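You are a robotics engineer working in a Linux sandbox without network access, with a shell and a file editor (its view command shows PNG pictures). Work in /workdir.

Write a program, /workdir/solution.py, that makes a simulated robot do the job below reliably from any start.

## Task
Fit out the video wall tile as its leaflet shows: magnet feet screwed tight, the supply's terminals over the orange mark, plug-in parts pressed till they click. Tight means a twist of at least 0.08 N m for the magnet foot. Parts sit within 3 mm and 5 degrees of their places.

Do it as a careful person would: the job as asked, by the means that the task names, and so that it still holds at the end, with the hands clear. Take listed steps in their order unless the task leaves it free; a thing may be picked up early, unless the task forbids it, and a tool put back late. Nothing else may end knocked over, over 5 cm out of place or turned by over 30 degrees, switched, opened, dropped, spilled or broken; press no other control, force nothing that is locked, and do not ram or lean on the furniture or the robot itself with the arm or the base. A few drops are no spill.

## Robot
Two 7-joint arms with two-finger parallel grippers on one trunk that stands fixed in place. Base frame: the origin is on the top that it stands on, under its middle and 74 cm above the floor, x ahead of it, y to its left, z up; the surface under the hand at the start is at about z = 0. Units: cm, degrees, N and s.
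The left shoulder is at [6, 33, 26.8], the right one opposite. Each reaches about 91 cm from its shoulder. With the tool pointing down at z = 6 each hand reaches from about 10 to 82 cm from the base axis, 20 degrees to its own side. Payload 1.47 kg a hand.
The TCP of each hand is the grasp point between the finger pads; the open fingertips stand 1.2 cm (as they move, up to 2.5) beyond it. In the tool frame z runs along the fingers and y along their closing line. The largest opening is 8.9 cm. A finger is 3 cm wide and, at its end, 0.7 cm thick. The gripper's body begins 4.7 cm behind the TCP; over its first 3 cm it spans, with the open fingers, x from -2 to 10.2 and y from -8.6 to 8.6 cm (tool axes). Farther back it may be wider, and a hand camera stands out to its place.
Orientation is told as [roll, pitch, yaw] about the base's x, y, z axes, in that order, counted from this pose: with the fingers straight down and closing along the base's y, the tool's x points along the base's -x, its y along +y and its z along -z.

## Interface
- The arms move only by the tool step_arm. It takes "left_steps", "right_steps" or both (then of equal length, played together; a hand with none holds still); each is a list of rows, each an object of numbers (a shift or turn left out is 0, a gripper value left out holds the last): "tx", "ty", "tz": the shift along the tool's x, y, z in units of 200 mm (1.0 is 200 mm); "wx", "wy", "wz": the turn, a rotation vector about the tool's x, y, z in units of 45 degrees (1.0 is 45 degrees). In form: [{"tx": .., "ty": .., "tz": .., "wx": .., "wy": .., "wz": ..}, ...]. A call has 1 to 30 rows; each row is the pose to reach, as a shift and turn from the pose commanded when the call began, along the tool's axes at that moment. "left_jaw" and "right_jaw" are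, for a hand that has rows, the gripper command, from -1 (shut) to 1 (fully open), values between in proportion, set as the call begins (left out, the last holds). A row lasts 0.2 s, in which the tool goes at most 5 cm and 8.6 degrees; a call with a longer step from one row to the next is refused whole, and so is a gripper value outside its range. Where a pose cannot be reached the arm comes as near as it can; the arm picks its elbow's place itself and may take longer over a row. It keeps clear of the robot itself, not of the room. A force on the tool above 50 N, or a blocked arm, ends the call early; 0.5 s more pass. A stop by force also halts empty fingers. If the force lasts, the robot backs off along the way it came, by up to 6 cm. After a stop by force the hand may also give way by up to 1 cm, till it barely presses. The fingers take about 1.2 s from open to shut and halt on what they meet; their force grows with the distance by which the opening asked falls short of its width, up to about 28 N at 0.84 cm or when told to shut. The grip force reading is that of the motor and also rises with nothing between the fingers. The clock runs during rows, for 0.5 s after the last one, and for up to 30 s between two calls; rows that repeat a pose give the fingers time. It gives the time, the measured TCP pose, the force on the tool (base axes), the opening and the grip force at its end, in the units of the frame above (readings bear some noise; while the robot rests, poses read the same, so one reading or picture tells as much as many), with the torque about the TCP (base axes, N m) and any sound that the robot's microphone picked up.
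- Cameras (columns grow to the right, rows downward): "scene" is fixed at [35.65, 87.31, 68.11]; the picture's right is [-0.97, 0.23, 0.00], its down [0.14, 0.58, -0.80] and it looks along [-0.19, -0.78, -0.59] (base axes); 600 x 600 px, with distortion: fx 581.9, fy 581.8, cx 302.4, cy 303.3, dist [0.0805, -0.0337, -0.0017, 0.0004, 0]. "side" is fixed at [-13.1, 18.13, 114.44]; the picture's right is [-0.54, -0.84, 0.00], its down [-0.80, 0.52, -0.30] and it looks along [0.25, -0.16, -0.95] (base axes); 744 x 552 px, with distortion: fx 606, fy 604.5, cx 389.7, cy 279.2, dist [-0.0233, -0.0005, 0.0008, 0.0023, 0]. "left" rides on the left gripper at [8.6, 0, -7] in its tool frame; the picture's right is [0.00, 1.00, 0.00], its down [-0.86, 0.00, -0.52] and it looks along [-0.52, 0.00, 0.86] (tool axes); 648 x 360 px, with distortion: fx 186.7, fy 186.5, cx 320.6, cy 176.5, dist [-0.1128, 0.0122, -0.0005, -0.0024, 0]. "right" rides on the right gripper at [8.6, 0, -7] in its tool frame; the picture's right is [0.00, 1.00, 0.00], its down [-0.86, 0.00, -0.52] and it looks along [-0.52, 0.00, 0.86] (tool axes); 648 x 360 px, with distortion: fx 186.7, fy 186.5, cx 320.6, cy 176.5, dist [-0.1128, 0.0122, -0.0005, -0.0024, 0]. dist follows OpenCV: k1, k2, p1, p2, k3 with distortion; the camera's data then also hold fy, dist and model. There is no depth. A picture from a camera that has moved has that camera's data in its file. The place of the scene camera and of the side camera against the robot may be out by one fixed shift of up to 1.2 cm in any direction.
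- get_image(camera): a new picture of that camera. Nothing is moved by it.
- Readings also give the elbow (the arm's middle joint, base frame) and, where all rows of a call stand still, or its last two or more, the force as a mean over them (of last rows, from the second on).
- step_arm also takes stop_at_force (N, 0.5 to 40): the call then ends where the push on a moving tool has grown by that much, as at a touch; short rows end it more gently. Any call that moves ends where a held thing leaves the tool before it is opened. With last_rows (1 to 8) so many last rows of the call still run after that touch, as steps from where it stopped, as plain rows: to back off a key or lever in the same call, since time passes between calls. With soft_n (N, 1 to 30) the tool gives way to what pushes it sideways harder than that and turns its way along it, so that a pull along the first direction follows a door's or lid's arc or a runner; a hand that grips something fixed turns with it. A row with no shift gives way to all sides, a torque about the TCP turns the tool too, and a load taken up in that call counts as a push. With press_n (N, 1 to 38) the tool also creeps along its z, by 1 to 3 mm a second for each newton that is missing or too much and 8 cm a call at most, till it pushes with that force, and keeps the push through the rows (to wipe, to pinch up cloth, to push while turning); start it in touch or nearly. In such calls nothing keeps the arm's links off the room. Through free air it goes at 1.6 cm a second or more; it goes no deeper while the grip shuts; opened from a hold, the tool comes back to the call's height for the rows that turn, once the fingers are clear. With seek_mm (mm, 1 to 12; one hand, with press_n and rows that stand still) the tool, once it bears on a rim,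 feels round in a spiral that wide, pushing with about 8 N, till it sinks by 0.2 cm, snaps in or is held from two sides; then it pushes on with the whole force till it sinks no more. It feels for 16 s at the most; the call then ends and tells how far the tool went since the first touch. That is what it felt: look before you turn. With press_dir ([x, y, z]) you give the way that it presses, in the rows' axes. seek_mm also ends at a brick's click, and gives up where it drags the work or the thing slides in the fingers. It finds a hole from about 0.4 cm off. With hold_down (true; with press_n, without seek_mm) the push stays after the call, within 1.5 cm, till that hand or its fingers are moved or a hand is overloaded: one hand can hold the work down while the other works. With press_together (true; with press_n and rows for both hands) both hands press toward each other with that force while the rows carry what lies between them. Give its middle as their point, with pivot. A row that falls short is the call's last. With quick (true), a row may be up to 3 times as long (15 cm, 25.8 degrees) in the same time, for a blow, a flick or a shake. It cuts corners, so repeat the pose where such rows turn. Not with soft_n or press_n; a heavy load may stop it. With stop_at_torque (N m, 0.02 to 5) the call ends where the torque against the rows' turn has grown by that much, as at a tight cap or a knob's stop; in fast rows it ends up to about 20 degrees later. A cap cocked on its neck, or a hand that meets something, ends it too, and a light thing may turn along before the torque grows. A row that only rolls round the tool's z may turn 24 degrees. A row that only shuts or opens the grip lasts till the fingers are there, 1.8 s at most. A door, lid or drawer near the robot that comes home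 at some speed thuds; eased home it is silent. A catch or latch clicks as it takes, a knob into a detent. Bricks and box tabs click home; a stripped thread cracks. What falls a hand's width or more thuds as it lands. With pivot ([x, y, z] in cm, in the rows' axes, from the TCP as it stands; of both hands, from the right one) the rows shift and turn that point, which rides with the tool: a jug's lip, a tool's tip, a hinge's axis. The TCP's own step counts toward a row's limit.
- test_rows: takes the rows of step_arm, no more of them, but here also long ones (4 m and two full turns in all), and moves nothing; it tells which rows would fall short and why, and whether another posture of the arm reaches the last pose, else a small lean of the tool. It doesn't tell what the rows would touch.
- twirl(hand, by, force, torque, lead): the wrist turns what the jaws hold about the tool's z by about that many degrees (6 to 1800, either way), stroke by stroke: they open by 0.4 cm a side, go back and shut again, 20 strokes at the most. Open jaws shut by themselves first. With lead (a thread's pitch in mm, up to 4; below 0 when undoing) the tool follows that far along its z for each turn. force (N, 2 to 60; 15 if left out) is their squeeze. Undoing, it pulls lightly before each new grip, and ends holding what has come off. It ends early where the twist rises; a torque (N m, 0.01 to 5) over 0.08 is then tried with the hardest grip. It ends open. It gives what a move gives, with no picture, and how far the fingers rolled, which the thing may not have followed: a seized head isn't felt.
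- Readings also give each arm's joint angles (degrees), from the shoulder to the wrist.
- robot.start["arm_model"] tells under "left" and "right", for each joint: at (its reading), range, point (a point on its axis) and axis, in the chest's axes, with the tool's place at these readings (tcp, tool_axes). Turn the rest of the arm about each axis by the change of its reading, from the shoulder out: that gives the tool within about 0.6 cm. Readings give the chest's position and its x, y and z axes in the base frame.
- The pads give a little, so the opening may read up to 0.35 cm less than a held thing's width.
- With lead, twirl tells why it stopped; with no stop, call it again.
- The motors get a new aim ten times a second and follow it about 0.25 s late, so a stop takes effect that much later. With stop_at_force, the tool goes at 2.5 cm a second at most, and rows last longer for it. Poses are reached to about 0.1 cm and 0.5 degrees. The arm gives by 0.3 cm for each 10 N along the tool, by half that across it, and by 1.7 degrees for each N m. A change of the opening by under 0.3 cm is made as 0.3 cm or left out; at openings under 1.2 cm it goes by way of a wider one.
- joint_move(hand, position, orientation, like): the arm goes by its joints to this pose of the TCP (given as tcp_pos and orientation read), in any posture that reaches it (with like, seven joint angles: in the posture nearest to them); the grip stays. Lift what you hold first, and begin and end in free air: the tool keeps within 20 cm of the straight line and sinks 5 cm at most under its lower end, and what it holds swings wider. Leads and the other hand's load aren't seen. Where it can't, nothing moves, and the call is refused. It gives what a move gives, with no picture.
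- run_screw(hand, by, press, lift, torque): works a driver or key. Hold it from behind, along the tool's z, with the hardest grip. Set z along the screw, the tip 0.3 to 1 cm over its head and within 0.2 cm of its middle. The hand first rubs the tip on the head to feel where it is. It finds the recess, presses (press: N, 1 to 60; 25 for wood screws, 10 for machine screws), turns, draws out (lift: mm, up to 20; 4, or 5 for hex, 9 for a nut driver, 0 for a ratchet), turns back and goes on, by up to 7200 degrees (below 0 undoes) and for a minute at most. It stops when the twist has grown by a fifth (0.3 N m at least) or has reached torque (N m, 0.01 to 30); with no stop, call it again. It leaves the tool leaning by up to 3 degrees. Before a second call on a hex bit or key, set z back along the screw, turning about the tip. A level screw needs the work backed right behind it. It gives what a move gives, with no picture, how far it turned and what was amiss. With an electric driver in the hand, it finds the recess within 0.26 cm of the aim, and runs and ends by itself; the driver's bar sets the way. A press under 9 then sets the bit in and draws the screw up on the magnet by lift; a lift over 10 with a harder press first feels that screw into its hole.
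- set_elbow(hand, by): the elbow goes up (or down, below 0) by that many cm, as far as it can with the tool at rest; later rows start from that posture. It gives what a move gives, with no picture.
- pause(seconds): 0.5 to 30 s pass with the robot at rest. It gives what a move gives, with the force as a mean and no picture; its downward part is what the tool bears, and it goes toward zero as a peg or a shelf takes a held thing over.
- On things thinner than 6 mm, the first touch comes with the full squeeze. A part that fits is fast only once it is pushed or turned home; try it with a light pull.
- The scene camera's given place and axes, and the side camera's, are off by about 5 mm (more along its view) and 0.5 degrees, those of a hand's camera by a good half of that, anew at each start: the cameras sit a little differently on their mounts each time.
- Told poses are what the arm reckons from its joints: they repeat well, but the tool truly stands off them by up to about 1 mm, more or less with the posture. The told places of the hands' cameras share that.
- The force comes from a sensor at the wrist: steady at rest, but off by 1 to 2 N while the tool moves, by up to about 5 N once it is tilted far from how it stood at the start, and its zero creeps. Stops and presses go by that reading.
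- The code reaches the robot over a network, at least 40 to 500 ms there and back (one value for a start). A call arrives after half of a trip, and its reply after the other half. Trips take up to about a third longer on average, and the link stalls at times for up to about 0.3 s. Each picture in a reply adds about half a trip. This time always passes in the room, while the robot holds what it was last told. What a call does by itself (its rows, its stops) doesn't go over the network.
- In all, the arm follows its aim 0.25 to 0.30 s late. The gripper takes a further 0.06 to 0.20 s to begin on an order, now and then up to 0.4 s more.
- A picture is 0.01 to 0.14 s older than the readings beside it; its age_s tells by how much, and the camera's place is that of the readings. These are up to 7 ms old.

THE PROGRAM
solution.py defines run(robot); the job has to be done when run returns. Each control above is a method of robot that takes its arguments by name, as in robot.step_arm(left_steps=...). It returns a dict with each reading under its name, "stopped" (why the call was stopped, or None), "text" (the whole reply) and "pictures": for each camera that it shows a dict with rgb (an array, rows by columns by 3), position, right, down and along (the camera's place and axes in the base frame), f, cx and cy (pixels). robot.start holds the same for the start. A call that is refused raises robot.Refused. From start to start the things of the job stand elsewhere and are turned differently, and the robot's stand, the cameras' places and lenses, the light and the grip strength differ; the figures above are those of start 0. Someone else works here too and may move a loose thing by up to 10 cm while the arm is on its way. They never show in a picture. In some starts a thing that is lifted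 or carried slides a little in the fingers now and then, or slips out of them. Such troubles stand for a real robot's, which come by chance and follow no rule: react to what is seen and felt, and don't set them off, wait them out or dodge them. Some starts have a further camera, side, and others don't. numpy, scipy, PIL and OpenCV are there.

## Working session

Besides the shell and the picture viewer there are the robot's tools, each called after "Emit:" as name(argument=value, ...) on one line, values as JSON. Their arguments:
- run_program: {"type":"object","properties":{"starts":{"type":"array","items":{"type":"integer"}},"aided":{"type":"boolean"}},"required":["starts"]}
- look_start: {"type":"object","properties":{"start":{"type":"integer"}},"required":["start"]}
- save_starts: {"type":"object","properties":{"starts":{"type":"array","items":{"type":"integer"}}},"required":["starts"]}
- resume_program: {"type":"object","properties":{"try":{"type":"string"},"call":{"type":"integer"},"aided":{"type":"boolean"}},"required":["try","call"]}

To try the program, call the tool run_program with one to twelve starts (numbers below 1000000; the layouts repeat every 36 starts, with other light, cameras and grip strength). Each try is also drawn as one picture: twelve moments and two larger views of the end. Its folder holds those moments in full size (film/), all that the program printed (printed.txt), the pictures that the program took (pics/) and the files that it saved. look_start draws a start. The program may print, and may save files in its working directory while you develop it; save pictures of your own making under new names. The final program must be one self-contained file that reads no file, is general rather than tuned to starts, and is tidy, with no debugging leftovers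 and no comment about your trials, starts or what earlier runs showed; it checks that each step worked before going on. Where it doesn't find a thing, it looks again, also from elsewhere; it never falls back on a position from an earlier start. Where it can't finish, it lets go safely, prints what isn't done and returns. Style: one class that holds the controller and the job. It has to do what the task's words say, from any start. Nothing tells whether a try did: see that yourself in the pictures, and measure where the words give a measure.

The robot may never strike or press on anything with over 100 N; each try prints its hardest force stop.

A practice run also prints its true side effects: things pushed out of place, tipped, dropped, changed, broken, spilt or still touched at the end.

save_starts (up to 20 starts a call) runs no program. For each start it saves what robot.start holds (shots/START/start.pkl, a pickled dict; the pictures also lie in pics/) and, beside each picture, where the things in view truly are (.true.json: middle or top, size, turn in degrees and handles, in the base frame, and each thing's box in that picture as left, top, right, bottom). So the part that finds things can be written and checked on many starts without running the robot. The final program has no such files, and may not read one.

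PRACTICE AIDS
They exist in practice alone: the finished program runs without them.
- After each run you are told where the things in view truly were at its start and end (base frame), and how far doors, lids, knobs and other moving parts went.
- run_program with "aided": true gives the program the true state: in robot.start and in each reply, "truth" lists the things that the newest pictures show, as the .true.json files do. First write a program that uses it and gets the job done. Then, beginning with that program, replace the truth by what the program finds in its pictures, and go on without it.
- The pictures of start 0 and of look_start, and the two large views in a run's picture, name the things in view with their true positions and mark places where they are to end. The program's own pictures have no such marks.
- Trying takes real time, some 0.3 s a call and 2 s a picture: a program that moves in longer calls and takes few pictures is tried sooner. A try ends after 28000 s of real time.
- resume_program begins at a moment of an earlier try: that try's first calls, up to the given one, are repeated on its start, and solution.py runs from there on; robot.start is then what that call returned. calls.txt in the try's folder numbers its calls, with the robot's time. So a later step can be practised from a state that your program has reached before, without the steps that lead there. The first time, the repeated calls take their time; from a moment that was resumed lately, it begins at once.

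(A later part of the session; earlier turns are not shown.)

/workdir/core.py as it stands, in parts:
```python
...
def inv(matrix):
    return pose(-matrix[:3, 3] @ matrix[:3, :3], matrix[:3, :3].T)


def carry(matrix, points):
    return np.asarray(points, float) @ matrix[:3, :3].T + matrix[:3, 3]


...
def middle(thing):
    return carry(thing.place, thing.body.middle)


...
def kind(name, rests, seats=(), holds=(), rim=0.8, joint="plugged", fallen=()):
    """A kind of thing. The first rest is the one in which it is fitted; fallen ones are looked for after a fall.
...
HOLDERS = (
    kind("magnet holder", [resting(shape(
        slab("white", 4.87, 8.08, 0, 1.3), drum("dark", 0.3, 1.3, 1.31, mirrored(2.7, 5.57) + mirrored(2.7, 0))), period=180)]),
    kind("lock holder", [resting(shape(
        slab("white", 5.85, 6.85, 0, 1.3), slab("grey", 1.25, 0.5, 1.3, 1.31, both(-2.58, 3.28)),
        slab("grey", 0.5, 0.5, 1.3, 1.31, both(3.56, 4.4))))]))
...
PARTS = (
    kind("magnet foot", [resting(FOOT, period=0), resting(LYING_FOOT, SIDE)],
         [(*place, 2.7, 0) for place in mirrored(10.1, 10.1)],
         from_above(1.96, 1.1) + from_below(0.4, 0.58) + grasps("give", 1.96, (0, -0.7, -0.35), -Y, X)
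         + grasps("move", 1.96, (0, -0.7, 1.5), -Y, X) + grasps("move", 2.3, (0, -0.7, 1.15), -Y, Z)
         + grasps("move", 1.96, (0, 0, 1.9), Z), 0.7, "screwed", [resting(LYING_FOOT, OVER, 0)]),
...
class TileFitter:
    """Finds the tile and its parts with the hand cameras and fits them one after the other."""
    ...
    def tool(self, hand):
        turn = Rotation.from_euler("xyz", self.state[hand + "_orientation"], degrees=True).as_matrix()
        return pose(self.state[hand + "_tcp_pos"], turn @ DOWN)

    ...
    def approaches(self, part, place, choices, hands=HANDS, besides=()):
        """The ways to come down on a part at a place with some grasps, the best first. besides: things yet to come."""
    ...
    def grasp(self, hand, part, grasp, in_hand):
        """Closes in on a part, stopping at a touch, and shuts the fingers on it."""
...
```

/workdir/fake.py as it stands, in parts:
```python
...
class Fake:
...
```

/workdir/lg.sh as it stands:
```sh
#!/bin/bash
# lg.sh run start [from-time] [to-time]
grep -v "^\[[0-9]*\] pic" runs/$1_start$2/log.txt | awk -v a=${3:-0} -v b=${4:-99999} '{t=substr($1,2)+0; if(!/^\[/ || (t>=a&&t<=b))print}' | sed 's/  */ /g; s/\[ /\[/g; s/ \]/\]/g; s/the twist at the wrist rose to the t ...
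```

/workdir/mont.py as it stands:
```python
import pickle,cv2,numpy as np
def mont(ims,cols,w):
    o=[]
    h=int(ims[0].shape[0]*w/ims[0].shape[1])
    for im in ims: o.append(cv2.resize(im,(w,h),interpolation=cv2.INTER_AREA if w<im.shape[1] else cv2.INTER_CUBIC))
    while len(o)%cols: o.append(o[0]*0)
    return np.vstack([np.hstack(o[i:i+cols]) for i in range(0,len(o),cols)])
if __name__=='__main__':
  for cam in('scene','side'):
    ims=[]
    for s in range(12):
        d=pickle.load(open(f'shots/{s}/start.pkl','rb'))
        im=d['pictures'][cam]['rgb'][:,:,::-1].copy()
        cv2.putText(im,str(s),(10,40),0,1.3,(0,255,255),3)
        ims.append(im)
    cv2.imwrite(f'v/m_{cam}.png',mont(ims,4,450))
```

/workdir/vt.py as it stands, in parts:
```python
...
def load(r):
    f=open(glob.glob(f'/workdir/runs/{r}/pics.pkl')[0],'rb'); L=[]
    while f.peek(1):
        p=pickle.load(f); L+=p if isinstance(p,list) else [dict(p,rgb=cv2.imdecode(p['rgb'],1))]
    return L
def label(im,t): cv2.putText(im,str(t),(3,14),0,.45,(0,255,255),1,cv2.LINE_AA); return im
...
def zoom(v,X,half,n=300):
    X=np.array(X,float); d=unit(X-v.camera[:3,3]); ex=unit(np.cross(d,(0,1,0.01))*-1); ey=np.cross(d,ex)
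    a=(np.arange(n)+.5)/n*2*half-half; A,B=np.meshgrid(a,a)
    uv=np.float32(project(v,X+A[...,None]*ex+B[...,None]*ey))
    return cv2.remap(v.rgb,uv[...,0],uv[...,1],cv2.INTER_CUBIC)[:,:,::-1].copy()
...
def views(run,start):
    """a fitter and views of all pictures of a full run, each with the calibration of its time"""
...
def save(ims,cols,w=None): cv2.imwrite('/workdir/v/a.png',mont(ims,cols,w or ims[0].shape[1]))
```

```bash
cd /workdir && export OMP_NUM_THREADS=1 OPENBLAS_NUM_THREADS=1; cat > t30.py <<'E'
from vt import *
k,V=views('025',45)
for i in (44,45,46,47):
    v=V[i]; print(i,v.tool[:3,3],[(t['centre'],t['tilt']) for t in v.truth if t['name']=='magnet foot'])
save([V[i].rgb[:,:,::-1].copy() for i in (44,45,46,47)],2,600)
E
python3 t30.py; awk '$2>965 && $2<1002' runs/025_start45/calls.txt
```

```text
44 [ 21.39 -43.93   9.82] [([41.6, -23.9, 3.9], 0), ([41.6, -44.1, 3.9], 0), ([21.4, -44.0, 7.3], 2), ([21.4, -23.8, 3.9], 0)]
45 [45.6   4.76 12.14] [([41.6, -23.9, 3.9], 0), ([41.6, -44.1, 3.9], 0), ([39.9, 8.5, -1.2], 5), ([21.4, -23.8, 3.9], 0)]
46 [39.88  8.6  12.14] [([41.6, -23.9, 3.9], 0), ([41.6, -44.1, 3.9], 0), ([39.9, 8.8, -1.1], 5), ([21.4, -23.8, 3.9], 0)]
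47 [43.9   3.42  9.94] [([41.6, -23.9, 3.9], 0), ([41.6, -44.1, 3.9], 0), ([39.4, 8.8, -1.4], 0), ([21.4, -23.8, 3.9], 0)]
328 967.3 s joint_move
329 967.5 s test_rows
330 968.4 s step_arm
331 969.5 s pause
332 969.6 s get_image
333 972.3 s step_arm
334 973.5 s joint_move
335 974.5 s joint_move
336 975.5 s joint_move
337 976.7 s joint_move
338 977.7 s joint_move
339 979.5 s joint_move
340 980.5 s joint_move
341 981.5 s joint_move
342 982.7 s joint_move
343 983.7 s joint_move
344 985.7 s joint_move
345 986.9 s joint_move
346 988.9 s joint_move
347 989.9 s joint_move
348 990.0 s test_rows
349 991.0 s step_arm
350 994.7 s step_arm
351 995.9 s step_arm
352 997.4 s step_arm
353 998.4 s joint_move
354 1000.0 s step_arm
355 1001.1 s pause
356 1001.2 s get_image
```

View /workdir/v/a.png

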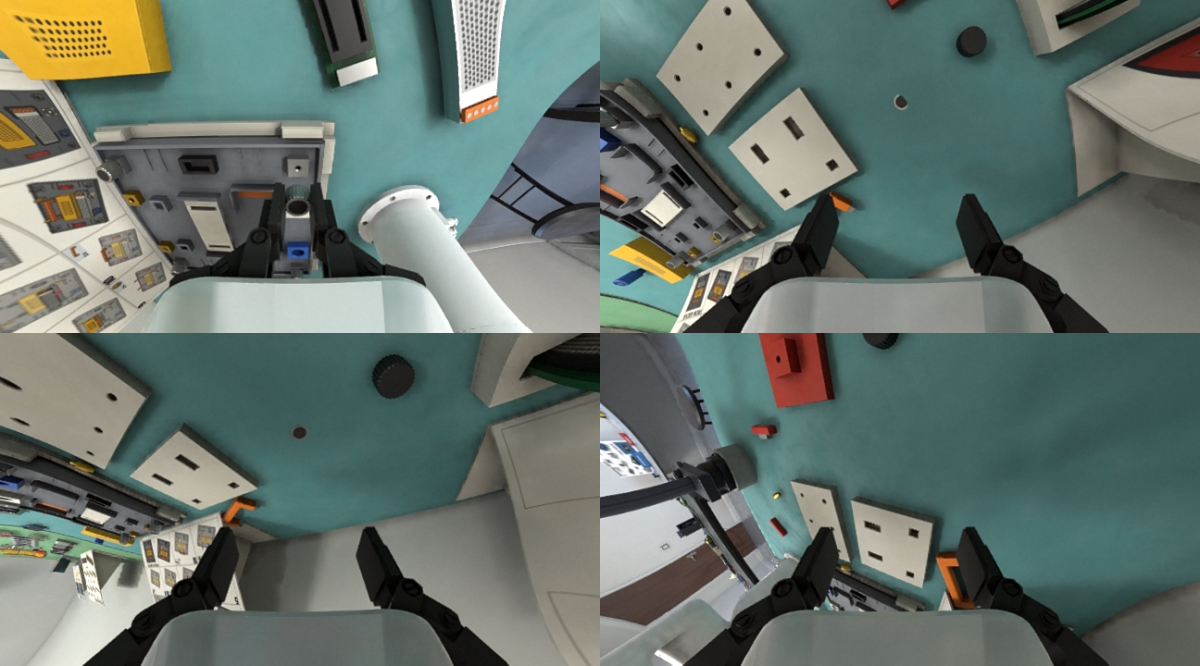

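```bash
cd /workdir && export OMP_NUM_THREADS=1 OPENBLAS_NUM_THREADS=1; tail -c 600 runs/025_start45/printed.txt; cat > t30.py <<'E'
from vt import *
P=load('025_start45')
for i,p in enumerate(P):
    if i>=44:
        L=[(t['centre'],t['tilt']) for t in p['truth'] if t['name']=='magnet foot' and t['centre'][2]<3]
        if L: print(i,round(p['rd']['time']),L)
print(P[45]['truth'][0].keys())
print([ (t['name'],t['centre']) for t in P[45]['truth']])
E
python3 t30.py | head -c 2500; awk '$2>114 && $2<130' runs/025_start45/calls.txt | tr '\n' ';'; awk '$2>400 && $2<415' runs/025_start45/calls.txt | tr '\n' ';'
```

```text
fitted 3 t 1395.9
45 1001 [([39.9, 8.5, -1.2], 5)]
46 1006 [([39.9, 8.8, -1.1], 5)]
47 1012 [([39.4, 8.8, -1.4], 0)]
48 1022 [([37.8, 8.2, -1.5], 0)]
49 1028 [([37.1, 8.1, -1.5], 1)]
50 1033 [([36.7, 8.2, -1.5], 0)]
51 1039 [([35.5, 7.9, -1.5], 0)]
52 1050 [([33.7, 7.5, -1.5], 0)]
53 1054 [([33.5, 7.6, -1.4], 1)]
54 1062 [([33.0, 7.8, -1.4], 0)]
55 1069 [([32.6, 8.2, -1.4], 1)]
56 1079 [([32.7, 8.5, -1.4], 1)]
57 1086 [([32.3, 8.7, -1.5], 0)]
58 1091 [([31.8, 8.9, -1.5], 1)]
59 1100 [([32.0, 9.6, -0.7], 5)]
60 1104 [([32.0, 9.9, -1.4], 1)]
61 1112 [([30.9, 10.1, -1.5], 0)]
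62 1152 [([17.8, 50.6, -1.0], 2)]
63 1159 [([17.1, 50.7, -1.5], 0)]
64 1164 [([14.7, 51.0, -2.3], 5)]
65 1184 [([14.1, 51.4, -2.4], 5)]
66 1190 [([14.1, 51.4, -2.4], 5)]
67 1200 [([14.1, 51.3, -2.4], 5)]
68 1208 [([14.1, 51.3, -2.4], 5)]
69 1215 [([14.1, 51.3, -2.4], 5)]
70 1222 [([14.1, 51.3, -2.4], 5)]
71 1232 [([14.1, 51.3, -2.4], 5)]
72 1236 [([14.1, 51.3, -2.4], 5)]
73 1241 [([14.1, 51.3, -2.4], 5)]
74 1248 [([14.1, 51.3, -2.4], 5)]
75 1253 [([14.1, 51.3, -2.4], 5)]
76 1260 [([14.1, 51.2, -2.4], 5)]
77 1269 [([14.1, 51.2, -2.4], 5)]
78 1275 [([14.1, 51.2, -2.4], 5)]
79 1282 [([14.1, 51.2, -2.4], 5)]
80 1292 [([14.1, 51.2, -2.4], 5)]
81 1299 [([14.1, 51.2, -2.4], 5)]
82 1305 [([14.1, 51.2, -2.4], 5)]
83 1313 [([14.1, 51.2, -2.4], 5)]
84 1319 [([14.1, 51.2, -2.4], 5)]
85 1326 [([14.1, 51.1, -2.4], 5)]
86 1335 [([14.1, 51.1, -2.4], 5)]
87 1344 [([14.1, 51.1, -2.4], 5)]
88 1350 [([14.1, 51.1, -2.4], 5)]
89 1357 [([14.1, 51.1, -2.4], 5)]
90 1366 [([14.1, 51.1, -2.4], 5)]
91 1373 [([14.1, 51.1, -2.4], 5)]
92 1381 [([14.1, 51.1, -2.4], 5)]
dict_keys(['name', 'centre', 'size', 'yaw', 'tilt', 'foot_top_z'])
[('power supply', [6.1, -55.9, 1.5]), ('hub cover', [39.7, -56.1, 1.5]), ('magnet foot', [41.6, -23.9, 3.9]), ('magnet foot', [41.6, -44.1, 3.9]), ('magnet foot', [39.9, 8.5, -1.2]), ('magnet foot', [21.4, -23.8, 3.9]), ('locating pin', [27.4, -19.2, 0.7]), ('locating pin', [11.5, -5.2, 0.7]), ('side lock', [5.6, -16.3, 0.8]), ('side lock', [15.3, 8.1, 0.8]), ('power inlet', [39.7, -71.4, 1.4]), ('power outlet', [57.1, -64.4, 1.4]), ('carrying handle', [49.5, -9.4, 0.9]), ('hub board', [18.0, -56.9, 0.9]), ('receiving card', [23.1, -83.9, 0.8]), ('lock holder', [38.5, -7.0, 0.7])]
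57 115.3 s joint_move;58 116.7 s joint_move;59 118.1 s joint_move;60 119.5 s joint_move;61 119.6 s test_rows;62 120.7 s step_arm;63 124.5 s step_arm;64 125.8 s step_arm;65 127.2 s step_arm;66 128.7 s joint_move;144 400.9 s joint_move;145 402.2 s joint_move;146 403.6 s joint_move;147 405.1 s joint_move;148 405.2 s test_rows;149 406.2 s step_arm;150 410.2 s step_arm;151 411.4 s step_arm;152 412.9 s step_arm;
```

```bash
cd /workdir && ./lg.sh 025 63 | awk '/-- locating pin/{f=1} f' | head -c 5200
```

```text
[2212] -- locating pin
[2224] measured 1 [25.54 36.71 0.66] [1.81 1.81 1.79] 90.0
[2224] locating pin: the fingers had no room to take it
[2224] -- locating pin
[2235] measured 1 [16.41 0.61 0.62] [1.77 1.6 1.48] 90.0
[2251] take left give 0.54 2.04 [0.09 1.67] 0.9 0.42
[2277] TRUE left [0.21 -0.05 -0.1] tilt 60 60.1
[2279] TRUE left [0.21 -0.06 -0.09] tilt 60 60.1
[2279] meet [0.3 3.81] 0.81 [-0.02 0.22 -0.2] 3.62 [39.13 25.35 13.33]
[2297] TRUE right [-0.22 -0.01 0.21] tilt 3 0.1
[2297] in hand [-0.02 0.01] -4.14 0.4 0.53
[2302] rim 0.3
[2311] probe [0. 0.] [0.02 -0.06] 0.05 0.18
[2319] push [-1.1 -0.9 21.6] -0.14 9
[2319] at [0.01 0.18 -0.29]
[2324] seated [0.2 0.] 0.42 0.47
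[2332] top right 0.55
[2348] > step_arm r tcp [47.22 6.4 8.37] F [-1.5 -2.1 3.6] mean None M [-0.11 -0.06 0.] w 0.0 | stopped in row 1 (right hand): the arm was blocked 
[2348] push [-2.3 5.2 42.7] 0.83 18
[2358] top right 0.53
[2375] > step_arm r tcp [47.14 6.39 8.37] F [-2.4 -2. 3.5] mean None M [-0.08 -0.08 0.01] w 0.0 | stopped in row 1 (right hand): the arm was blocked 
[2375] push [-1.3 5.8 41.7] 0.83 18
[2385] top right 0.54
[2401] > step_arm r tcp [47.17 6.38 8.35] F [-1.9 -2.3 3.6] mean None M [-0.02 -0.01 0.01] w 0.0 | stopped in row 1 (right hand): the arm was blocked 
[2401] push [-0.2 6.2 42.] 0.81 18
[2404] locating pin: it is not fast in its seat
[2404] -- locating pin
[2414] measured 0 [47.3 6.28 4.49] [1.15 1.15 1.04] TILTED 36.57
[2420] measured 0 [47.16 6.46 4.16] [0.98 0.92 0.91] 0.0
[2420] locating pin: it is not where it was thought to be
[2420] -- locating pin
[2433] measured 1 [25.56 36.72 0.69] [1.78 1.76 1.75] 90.0
[2433] locating pin: the fingers had no room to take it
[2433] -- locating pin
[2444] measured 1 [25.56 36.72 0.62] [1.88 1.88 1.83] 90.0
[2444] locating pin: the fingers had no room to take it
[2444] -- locating pin
[2454] measured 1 [25.58 36.71 0.83] [1.77 1.76 1.74] 90.0
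[2454] locating pin: the fingers had no room to take it
[2454] -- locating pin
[2465] measured 1 [25.52 36.71 0.62] [1.71 1.69 1.69] 90.0
[2465] locating pin: the fingers had no room to take it
[2465] -- locating pin
[2476] measured 1 [25.55 36.71 0.72] [1.81 1.8 1.79] 90.0
[2476] locating pin: the fingers had no room to take it
[2476] -- locating pin
[2486] measured 1 [25.55 36.73 0.66] [1.86 1.86 1.8] 90.0
[2486] locating pin: the fingers had no room to take it
[2486] -- locating pin
[2498] measured 0 [46.81 -4.49 3.68] [1.1 1.04 1.04] TILTED 17.11
[2505] measured 0 [46.66 -4.39 2.87] [0.95 0.95 0.95] 0.0
[2505] locating pin: it is not where it was thought to be
[2505] -- locating pin
[2521] measured 1 [25.53 36.7 0.76] [1.75 1.73 1.72] 90.0
[2521] locating pin: the fingers had no room to take it
[2521] -- locating pin
[2532] measured 1 [25.53 36.73 0.68] [1.78 1.78 1.77] 90.0
[2532] locating pin: the fingers had no room to take it
[2532] -- locating pin
[2544] measured 1 [46.99 6.34 3.66] [1.05 1.02 1.01] TILTED 50.2
[2552] measured 1 [47.06 6.21 4.29] [1.02 1.02 1.] TILTED 49.7
[2593] take left move 1.24 2.74 [0.43 1.86] 0.44 0.93
[2620] -- locating pin
[2631] measured 1 [18.5 -16.46 1.12] [1.34 1.32 1.32] 90.0
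[2636] measured 1 [18.41 -16.68 0.62] [1.37 1.29 1.28] 90.0
[2645] take left give 0.54 2.04 [0.37 1.33] 0.94 0.0
[2651] locating pin: the fingers did not get hold of it
[2651] -- locating pin
[2662] measured 1 [46.62 -4.5 3.56] [0.94 0.94 0.92] 90.0
[2671] measured 0 [46.82 -4.53 3.72] [0.94 0.93 0.92] TILTED 26.88
[2671] locating pin: it is not where it was thought to be
[2671] -- locating pin
[2691] measured 1 [25.64 36.75 0.96] [1.76 1.75 1.56] TILTED 99.59
[2695] measured 1 [25.64 36.73 0.8] [1.56 1.54 1.47] 90.0
[2695] locating pin: the fingers had no room to take it
[2695] -- locating pin
[2706] measured 1 [18.51 -16.45 0.62] [1.82 1.56 1.54] 90.0
[2714] take left give 0.54 2.04 [0.36 0.38] 0.93 0.58
[2720] width 1.27
[2722] locating pin: the fingers did not get hold of it
[2722] -- locating pin
[2738] measured 1 [27.11 47.33 0.62] [0.81 0.8 0.78] 90.0
[2742] measured 1 [26.61 47.47 0.62] [0.74 0.65 0.61] 90.0
[2742] locating pin: it is not where it was thought to be
[2742] -- locating pin
[2754] measured 1 [35.27 48.02 0.62] [0.79 0.75 0.67] 90.0
[2759] measured 1 [35.54 47.88 0.62] [0.81 0.79 0.77] 90.0
[2759] locating pin: it is not where it was thought to be
[2759] -- locating pin
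[2774] measured 1 [25.65 36.62 0.81] [1.78 1.66 1.58] 90.0
[2774] locating pin: the fingers had no room to take it
[2774] -- locating pin
[2786] measured 1 [36.3 -5. 6.28] [0.92 0.88 0.87] 90.0
[2793] measured 1 [36.02 -4.97 6.38] [0.78 0.77 0.77] 90.0
[2793] locating pin: it is not where it was thought to be
[2793] gave up on the locating pin
[2807] not fitted: locating pin (2), carrying handle (1)
```

```bash
cd /workdir && export OMP_NUM_THREADS=1 OPENBLAS_NUM_THREADS=1; cat > t30.py <<'E'
from vt import *
k,V=views('025',63)
ims=[]
for i,v in enumerate(V):
    t=v.rd['time']
    if 2245<t<2425:
        L=[(t['centre'],t['tilt']) for t in v.truth if t['name']=='locating pin']
        print(i,round(t),v.tag,L)
        c=min(L,key=lambda c:np.linalg.norm(np.array(c[0])-v.tool[:3,3]))[0]
        ims.append(label(zoom(v,c,3),i))
print(carry(k.tile,[(10.6,5.2,4.1),(10.6,-5.2,4.1)]))
v=[v for v in V if 2215<v.rd['time']<2226]
ims+=[zoom(w,(25.54,36.71,.66),6) for w in v]
save(ims,5,240)
E
python3 t30.py
```

```text
109 2251 take [([25.6, 36.7, 0.6], 90), ([16.4, 0.6, 0.7], 90)]
110 2277 hand_over [([25.6, 36.7, 0.6], 90), ([37.3, 23.2, 12.7], 60)]
111 2279 hand_over [([25.6, 36.7, 0.6], 90), ([37.3, 23.2, 12.7], 60)]
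112 2297 sight [([25.6, 36.7, 0.6], 90), ([47.2, 6.2, 7.3], 3)]
113 2324 install [([25.6, 36.7, 0.6], 90), ([47.0, 6.5, 4.5], 10)]
114 2408 examine [([25.6, 36.7, 0.6], 90), ([47.1, 6.5, 4.5], 12)]
115 2414 examine [([25.6, 36.7, 0.6], 90), ([47.1, 6.5, 4.5], 12)]
116 2420 examine [([25.6, 36.7, 0.6], 90), ([47.1, 6.5, 4.5], 12)]
[[47.14  6.41  4.1 ]
 [47.17 -3.99  4.1 ]]
```

View /workdir/v/a.png

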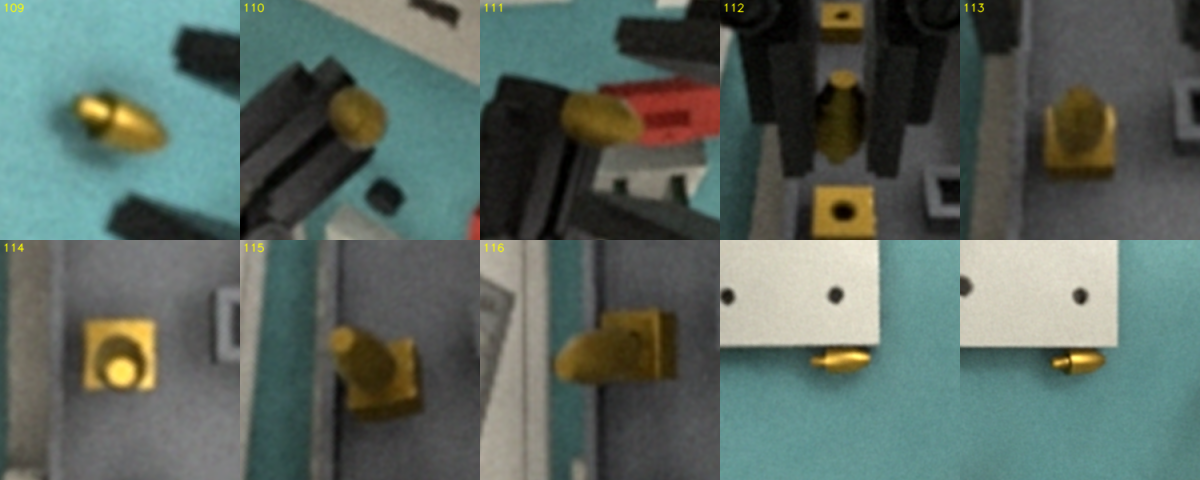

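```bash
cd /workdir && export OMP_NUM_THREADS=1 OPENBLAS_NUM_THREADS=1; cat fake.py | head -c 2500; cat t18.py | head -c 3000; cat > st.py <<'E'
from vt import *
from fake import Fake
import io
REG=[o for k in PARTS+HOLDERS for o in [k,k.body,*k.rests,*k.fallen,*[r.body for r in k.rests+k.fallen],*k.seats,*k.grasps]]
def state(run,start,t):
    k=TileFitter(Fake(start%36)); L=pickle.load(open(f'/workdir/runs/{run}_start{start}/states.pkl','rb')); t,tag,b=min(L,key=lambda e:abs(e[0]-t))
    U=pickle.Unpickler(io.BytesIO(b)); U.persistent_load=lambda i:REG[i-1]; d=U.load(); d.pop('cameras'); vars(k).update(d); k.note=print; return k
E
cat > t30.py <<'E'
from st import *
k=state('025',63,2224)
for t in k.loose+k.holders: print(t.kind.name,middle(t),getattr(t,'like',0))
p=min(k.loose,key=lambda t:np.linalg.norm(middle(t)-(25.5,36.7,.6))); print(p.place)
W=k.approaches(p,p.place,p.kind.grasps); print(len(W))
for w in W[:5]: print(w.hand,w.grasp.width,w.cost,w.opening)
H=min(k.holders,key=lambda t:np.linalg.norm(middle(t)-middle(p)))
print(carry(inv(H.place),carry(p.place,[(0,0,0),(0,0,1.45),(0,0,2.9)])))
E
python3 t30.py
```

```text
"""kinematic stand-in for the robot, to test planning offline"""
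import pickle,copy,numpy as np
from core import *
class Fake:
    class Refused(Exception): pass
    def __init__(s,n):
        s.start=pickle.load(open(f'/workdir/shots/{n}/start.pkl','rb')); s.st=dict(s.start); s.k=TileFitter(s); s.n=0
    def setq(s,h,q):
        T=s.k.forward(h,q)[0]; s.st=dict(s.st); s.st[h+'_joint angles']=list(q); s.st[h+'_tcp_pos']=list(T[:3,3]); s.st[h+'_orientation']=list(Rotation.from_matrix(T[:3,:3]@DOWN).as_euler('xyz',degrees=True)); s.st['stopped']=None; s.st['time']+=2; return s.st
    def joint_move(s,hand,position,orientation,like): s.n+=1; return s.setq(hand,np.array(like))
    def pause(s,seconds): return s.st
    def get_image(s,camera): return dict(pictures=s.start['pictures'])
"""kinematic rehearsal of the whole job on true layouts"""
from vt import *
from world import *
import world as W
from multiprocessing import Pool
class Reh(TileFitter):
    def log(s,*w): 
        if 'fitted' not in str(w[-1]): s.out.append(' '.join(map(str,w)))
    def note(s,*w):
        if w[0]=='tight': s.out.append(f'tight {w[1]:.1f} {w[2]:.1f}')
        if w[0]=='no travel' and 0: s.out.append(f'NT {w[1][0]} {s.joints(w[1]).round().astype(int)}>{w[3].round().astype(int)}')
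    def see(s,h): return s.viewpoint(h,s.joints(h),s.joints(OTHER[h]))
    def set_jaws(s,h,o): s.robot.st[h+'_width']=o; s.state=s.robot.st
    def can_glide(s,*a): return True
    def glide(s,h,T,*a,**k): s.state=s.robot.setq(h,s.inverse(h,T,[s.joints(h)])[0][0]); return True
    def call(s,name,**a):
        if s.held[a['hand']]: s.zs.append(a['position'][2])
        s.state=getattr(s.robot,name)(**a); return s.state
    def survey(s,spots,sought=None):
        if sought: raise Setback('lost')
        n=sum(bool(s.look_at(carry(s.tile,(*p,0)),30)) for p in spots)
        if n<len(spots): s.out.append(f'survey {n}')
    def examine(s,t):
        a=s.look_at(middle(t),19) or s.look_at(middle(t),28)
        if not a: t.like-=.3; raise Setback('no view')
        b=s.look_at(middle(t),17,[a.hand],[a]) or s.look_at(middle(t),20,unlike=[a])
        if not b or np.degrees(np.arccos(unit(a.camera[:3,3]-middle(t))@unit(b.camera[:3,3]-middle(t))))<15: s.out.append(f'poor views {t.kind.name}')
        t.like=.75-.02*s.setbacks; return t
    def take(s,p,w):
        s.set_jaws(w.hand,p.kind and w.opening); s.reach(w,p.place); s.set_jaws(w.hand,w.grasp.width); s.n+=1
        if w.cost>6: s.out.append(f'{p.kind.name} take {w.cost:.1f}')
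        s.held[w.hand]=p; p.in_hand=inv(w.pose); p.width=w.grasp.width; s.loose=[x for x in s.loose if x is not p]
    def let_go(s,h,o): s.held[h]=None; s.set_jaws(h,o); s.glide(h,s.tool(h)@HOVER)
    def put_down(s,h,first=()):
        p=s.held[h]; super().put_down(h,first); p.place=pose((0,0,.5))@p.place; p.tilted=False
    def hand_over(s,g,fit):
        p,t=s.held[g],OTHER[g]; s.set_jaws(t,fit.grasp.width+1.5)
        for o in s.meeting(g,fit):
            if s.go(g,o.giving,o.give) and s.travel(t,o.taking,o.give@o.take@STAND_OFF[0]): break
        else: raise Setback('no meet')
        s.glide(t,o.give@o.take); s.set_jaws(t,fit.grasp.width); s.held[t]=Record(**{**vars(p),'rest':p.kind.rests[0],'body':p.kind.body,'in_hand':inv(o.take)@p.in_hand,'width':fit.grasp.width}); s.held[g]=None; s.glide(g,s.tool(g)@pose((0,0,-9)))
    def install(s,h,seat):
        p,w=s.held[h],s.ways_down(h,s.tile@seat)
        if not w: raise Setback('cannot be fitted as held')
        if w[0].cost>4.5: s.out.append(f'{p.kind.name} fit {w[0].cost:.1f}')
        s.reach(w[0],s.tile@seat); s.held[h]=None; p.place,p.seat=s.tile@seat,seat; s.fitted.append(p)
    def find_tile(s): pass
def one(a):
    n,flip=a; k=world(n,flip); k.__class__=Reh; k.out=[]; k.zs=[]; k.n=0; t0magnet foot [ 49.14 -12.56   1.22] 0.5975869905373881
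magnet foot [11.74 33.15  0.98] 0.5619721931346656
magnet foot [10.09 37.19  0.98] 0.5732414601320978
carrying handle [35.87 23.94  2.08] 0.8077678400073692
magnet foot [23.7  14.51  1.78] 0.649889034596679
locating pin [16.37  0.58  0.62] 0.9326320854808217
carrying handle [35.65 23.99  2.08] 0.8620594288411526
magnet foot [  1.53 -29.05   0.98] 0.5749650416184492
magnet foot [ 10.09 -28.57   0.98] 0.5673979399067235
magnet foot [ 0.93 -4.11  0.98] 0.6069243966369461
locating pin [25.54 36.71  0.66] 0.75
lock holder [43.54 28.09  0.66] 0.8949866738921177
magnet holder [28.48 28.1   0.66] 0.860679779121418
[[ 0.07  0.   -1.   26.99]
 [-1.    0.   -0.07 36.82]
 [ 0.    1.    0.    0.66]
 [ 0.    0.    0.    1.  ]]
0
[[-1.46  8.73  0.66]
 [-2.91  8.63  0.66]
 [-4.35  8.52  0.66]]
```

```bash
cd /workdir && ./lg.sh 025 37 | awk '/-- carrying handle/{f=1} f' | grep -v "measured\|\] -- " | head -c 3300; ./lg.sh 025 48 | grep -A14 "push.* 3[5-9]\.[0-9]*\] *-\?[0-9]" | head -c 1500
```

```text
[2048] take right give 1.24 2.74 [0.08 0.06] 0.86 0.62
[2073] TRUE right [0.05 0.03 -0.06] tilt 45 45.2
[2076] TRUE right [-0.02 0.02 -0.01] tilt 45 45.2
[2076] meet [0.16 1.51] 0.87 [0.1 -0.12 -0.06] 3.02 [33.57 -0.68 14.22]
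[2094] TRUE left [-0.05 0.02 -0.12] tilt 1 0.36
[2094] in hand [-0.03 0.06] 0.78 0.81 0.82
[2101] rim -0.09
[2111] probe [0. 0.] [0.03 0.01] -0.54 -0.48
[2121] probe [-0.08 -0.] [-0.01 0.02] -0.51 -0.47
[2130] probe [-0.12 -0.02] [-0.09 0.02] -0.49 -0.46
[2134] probe [0.12 -0.02] [0.03 0.01] -0.35 -0.35
[2138] probe [0.14 0.02] [0.06 0.] -0.34 -0.34
[2142] probe [-0.04 -0.08] [0.04 0.01] -0.34 -0.34
[2146] probe [-0.08 -0.08] [0.04 0.] -0.33 -0.33
[2150] probe [0.16 -0.02] [0.05 -0.01] -0.33 -0.33
[2153] probe [0.18 0.02] [0.06 0.] -0.33 -0.33
[2157] probe [0.16 0.06] [0.06 -0.01] -0.33 -0.33
[2161] probe [-0.12 -0.08] [0.05 -0.01] -0.33 -0.33
[2165] probe [-0.16 -0.06] [-0.08 0.] -0.33 -0.33
[2169] probe [0.16 -0.06] [0.06 -0.05] -0.37 -0.37
[2173] probe [-0.2 -0.] [-0.05 -0.01] -0.36 -0.36
[2174] carrying handle: it does not go into its socket
[2177] LOST in step_arm [array([23.01, -62.44, 38.79]), array([38.65, -23.57, 13.57])] stopped in row 10 (left hand): the held thing left the tool; the commanded pose is 
[2177] carrying handle: it slipped out of the fingers
[2206] take right fit 1.4 2.9 [0.03 0.09] 0.89 1.67
[2213] carrying handle: it is caught
[2216] > joint_move r tcp [38.56 -22.77 9.29] F [-4.4 4.2 -0.1] mean None M [-0.16 -0.22 -0.73] w 1.69 | stopped (right hand): passed its limit at 50 N (the readings are 
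[2216] no travel right True [51.86 41.62 0. 76.46 0. 61.92 51.86]
[2216] carrying handle: there is no free way for the arm
[2218] > joint_move r tcp [38.58 -20.56 9.59] F [-4. 5.9 -1.3] mean None M [-0.14 -0.21 -0.9] w 2.52 | stopped (right hand): passed its limit at 50 N (the readings are fr
[2218] no travel right True [51.97 41.4 0. 76.85 0. 61.76 -128.04]
[2218] carrying handle: there is no free way for the arm
[2221] LOST in joint_move [array([40.01, -15.5 , 12.85]), array([23.13, 62.47, 38.79])] stopped (right hand): the held thing left the tool; the commanded pose is now the 
[2221] carrying handle: it slipped out of the fingers
[2291] take left move 1.4 2.9 [0.03 0.38] 0.86 0.5
[2299] carrying handle: it is caught
[2302] > joint_move l tcp [39.12 -19.83 10.91] F [-30.9 -17.7 -1.4] mean None M [-0.16 0.24 -0.8] w 2.16 | {'heard': 'pop'}
[2302] no travel left True [20.08 3.7 -0. 133.55 0. 42.75 20.09]
[2302] carrying handle: there is no free way for the arm
[2303] LOST in step_arm [array([22.98, -62.44, 38.84]), array([43.26, -17.52, 12.6])] stopped in row 4 (left hand): the held thing left the tool; the commanded pose is no
[2303] carrying handle: it slipped out of the fingers
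[2335] take right move 1.4 2.9 [0.01 0.12] 0.88 0.5
[2379] take right fit 1.4 2.9 [0.07 0.21] 0.91 0.0
[2400] TRUE right [0.06 0.03 -0.06] tilt 1 0.28
[2400] in hand [0.05 -0.03] 1.28 0.81 0.81
[2403] rim 1.28
[2403] carrying handle: it does not meet its socket
[2440] take right fit 1.4 2.9 [0.12 0.02] 0.91 0.06
[2458] TRUE right [0.11 0.04 0.63] tilt 1 0.14
[2458] in hand [0.31 0.] -9.28 0.46 0.61
[2462] rim 1.66
[2462] carrying handle: it does not meet its socket
[2500] take right fit 1.4 2.9 [0.05 0.1] 0.91 0.0
[2519] TR[1377] push [-1.2 1. 37.8] 0.02 15
[1378] at [-0.04 0.07 -0.12]
[1382] seated [0.19 0.3] 0.57 0.82
[1392] top left 0.27
[1401] push [-8.1 5.5 36.4] snap 0.45 10
[1404] hub board fitted
[1404] -- receiving card
[1416] measured 0 [56.9 -26.47 0.8] [1.71 1.71 0.91] 0.0
[1437] take right fit 3.0 4.5 [0.13 0.55] 0.77 0.0
[1457] TRUE right [-0.01 0.02 0.04] tilt 0 0.41
[1457] in hand [-0.01 -0.] -0.54 0.66 0.66
[1463] rim 0.08
[1471] probe [0. 0.] [0.06 0.02] -0.13 0.06
[1482] push [-2.3 -1.5 37.6] 0.32 12
[1483] at [-0.08 -0.3 0.18]
[1488] seated [0.21 0.07] 0.76 0.68
[1497] top right 0.46
[1506] > step_arm r tcp [38.17 1.11 7.52] F [-0.9 -0.2 0.7] mean None M [0.03 -0.14 -0.02] w 0.0 | stopped in row 1 (right hand): passed its limit at 50 N (the readings a
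[1506] push [-10.1 -12. 31.] 0.7 8
[1526] top left 0.45
[1534] push [1.3 -3.3 18.4] snap 0.44 8
[1537] receiving card fitted
[1537] -- hub cover
[1548] measured 0 [45. -27.15 1.5] [1.7 1.43 1.42] 0.0
[1563] take right fit 5.8 7.3 [0.13 0.29] 0.93 0.2
[1582] TRUE right [-0.05 -0.02 0.51] tilt 0 0.0
[1582] in hand [0.05 0.11] -4.63 0.65 0.59
[1587] rim 0.43
```

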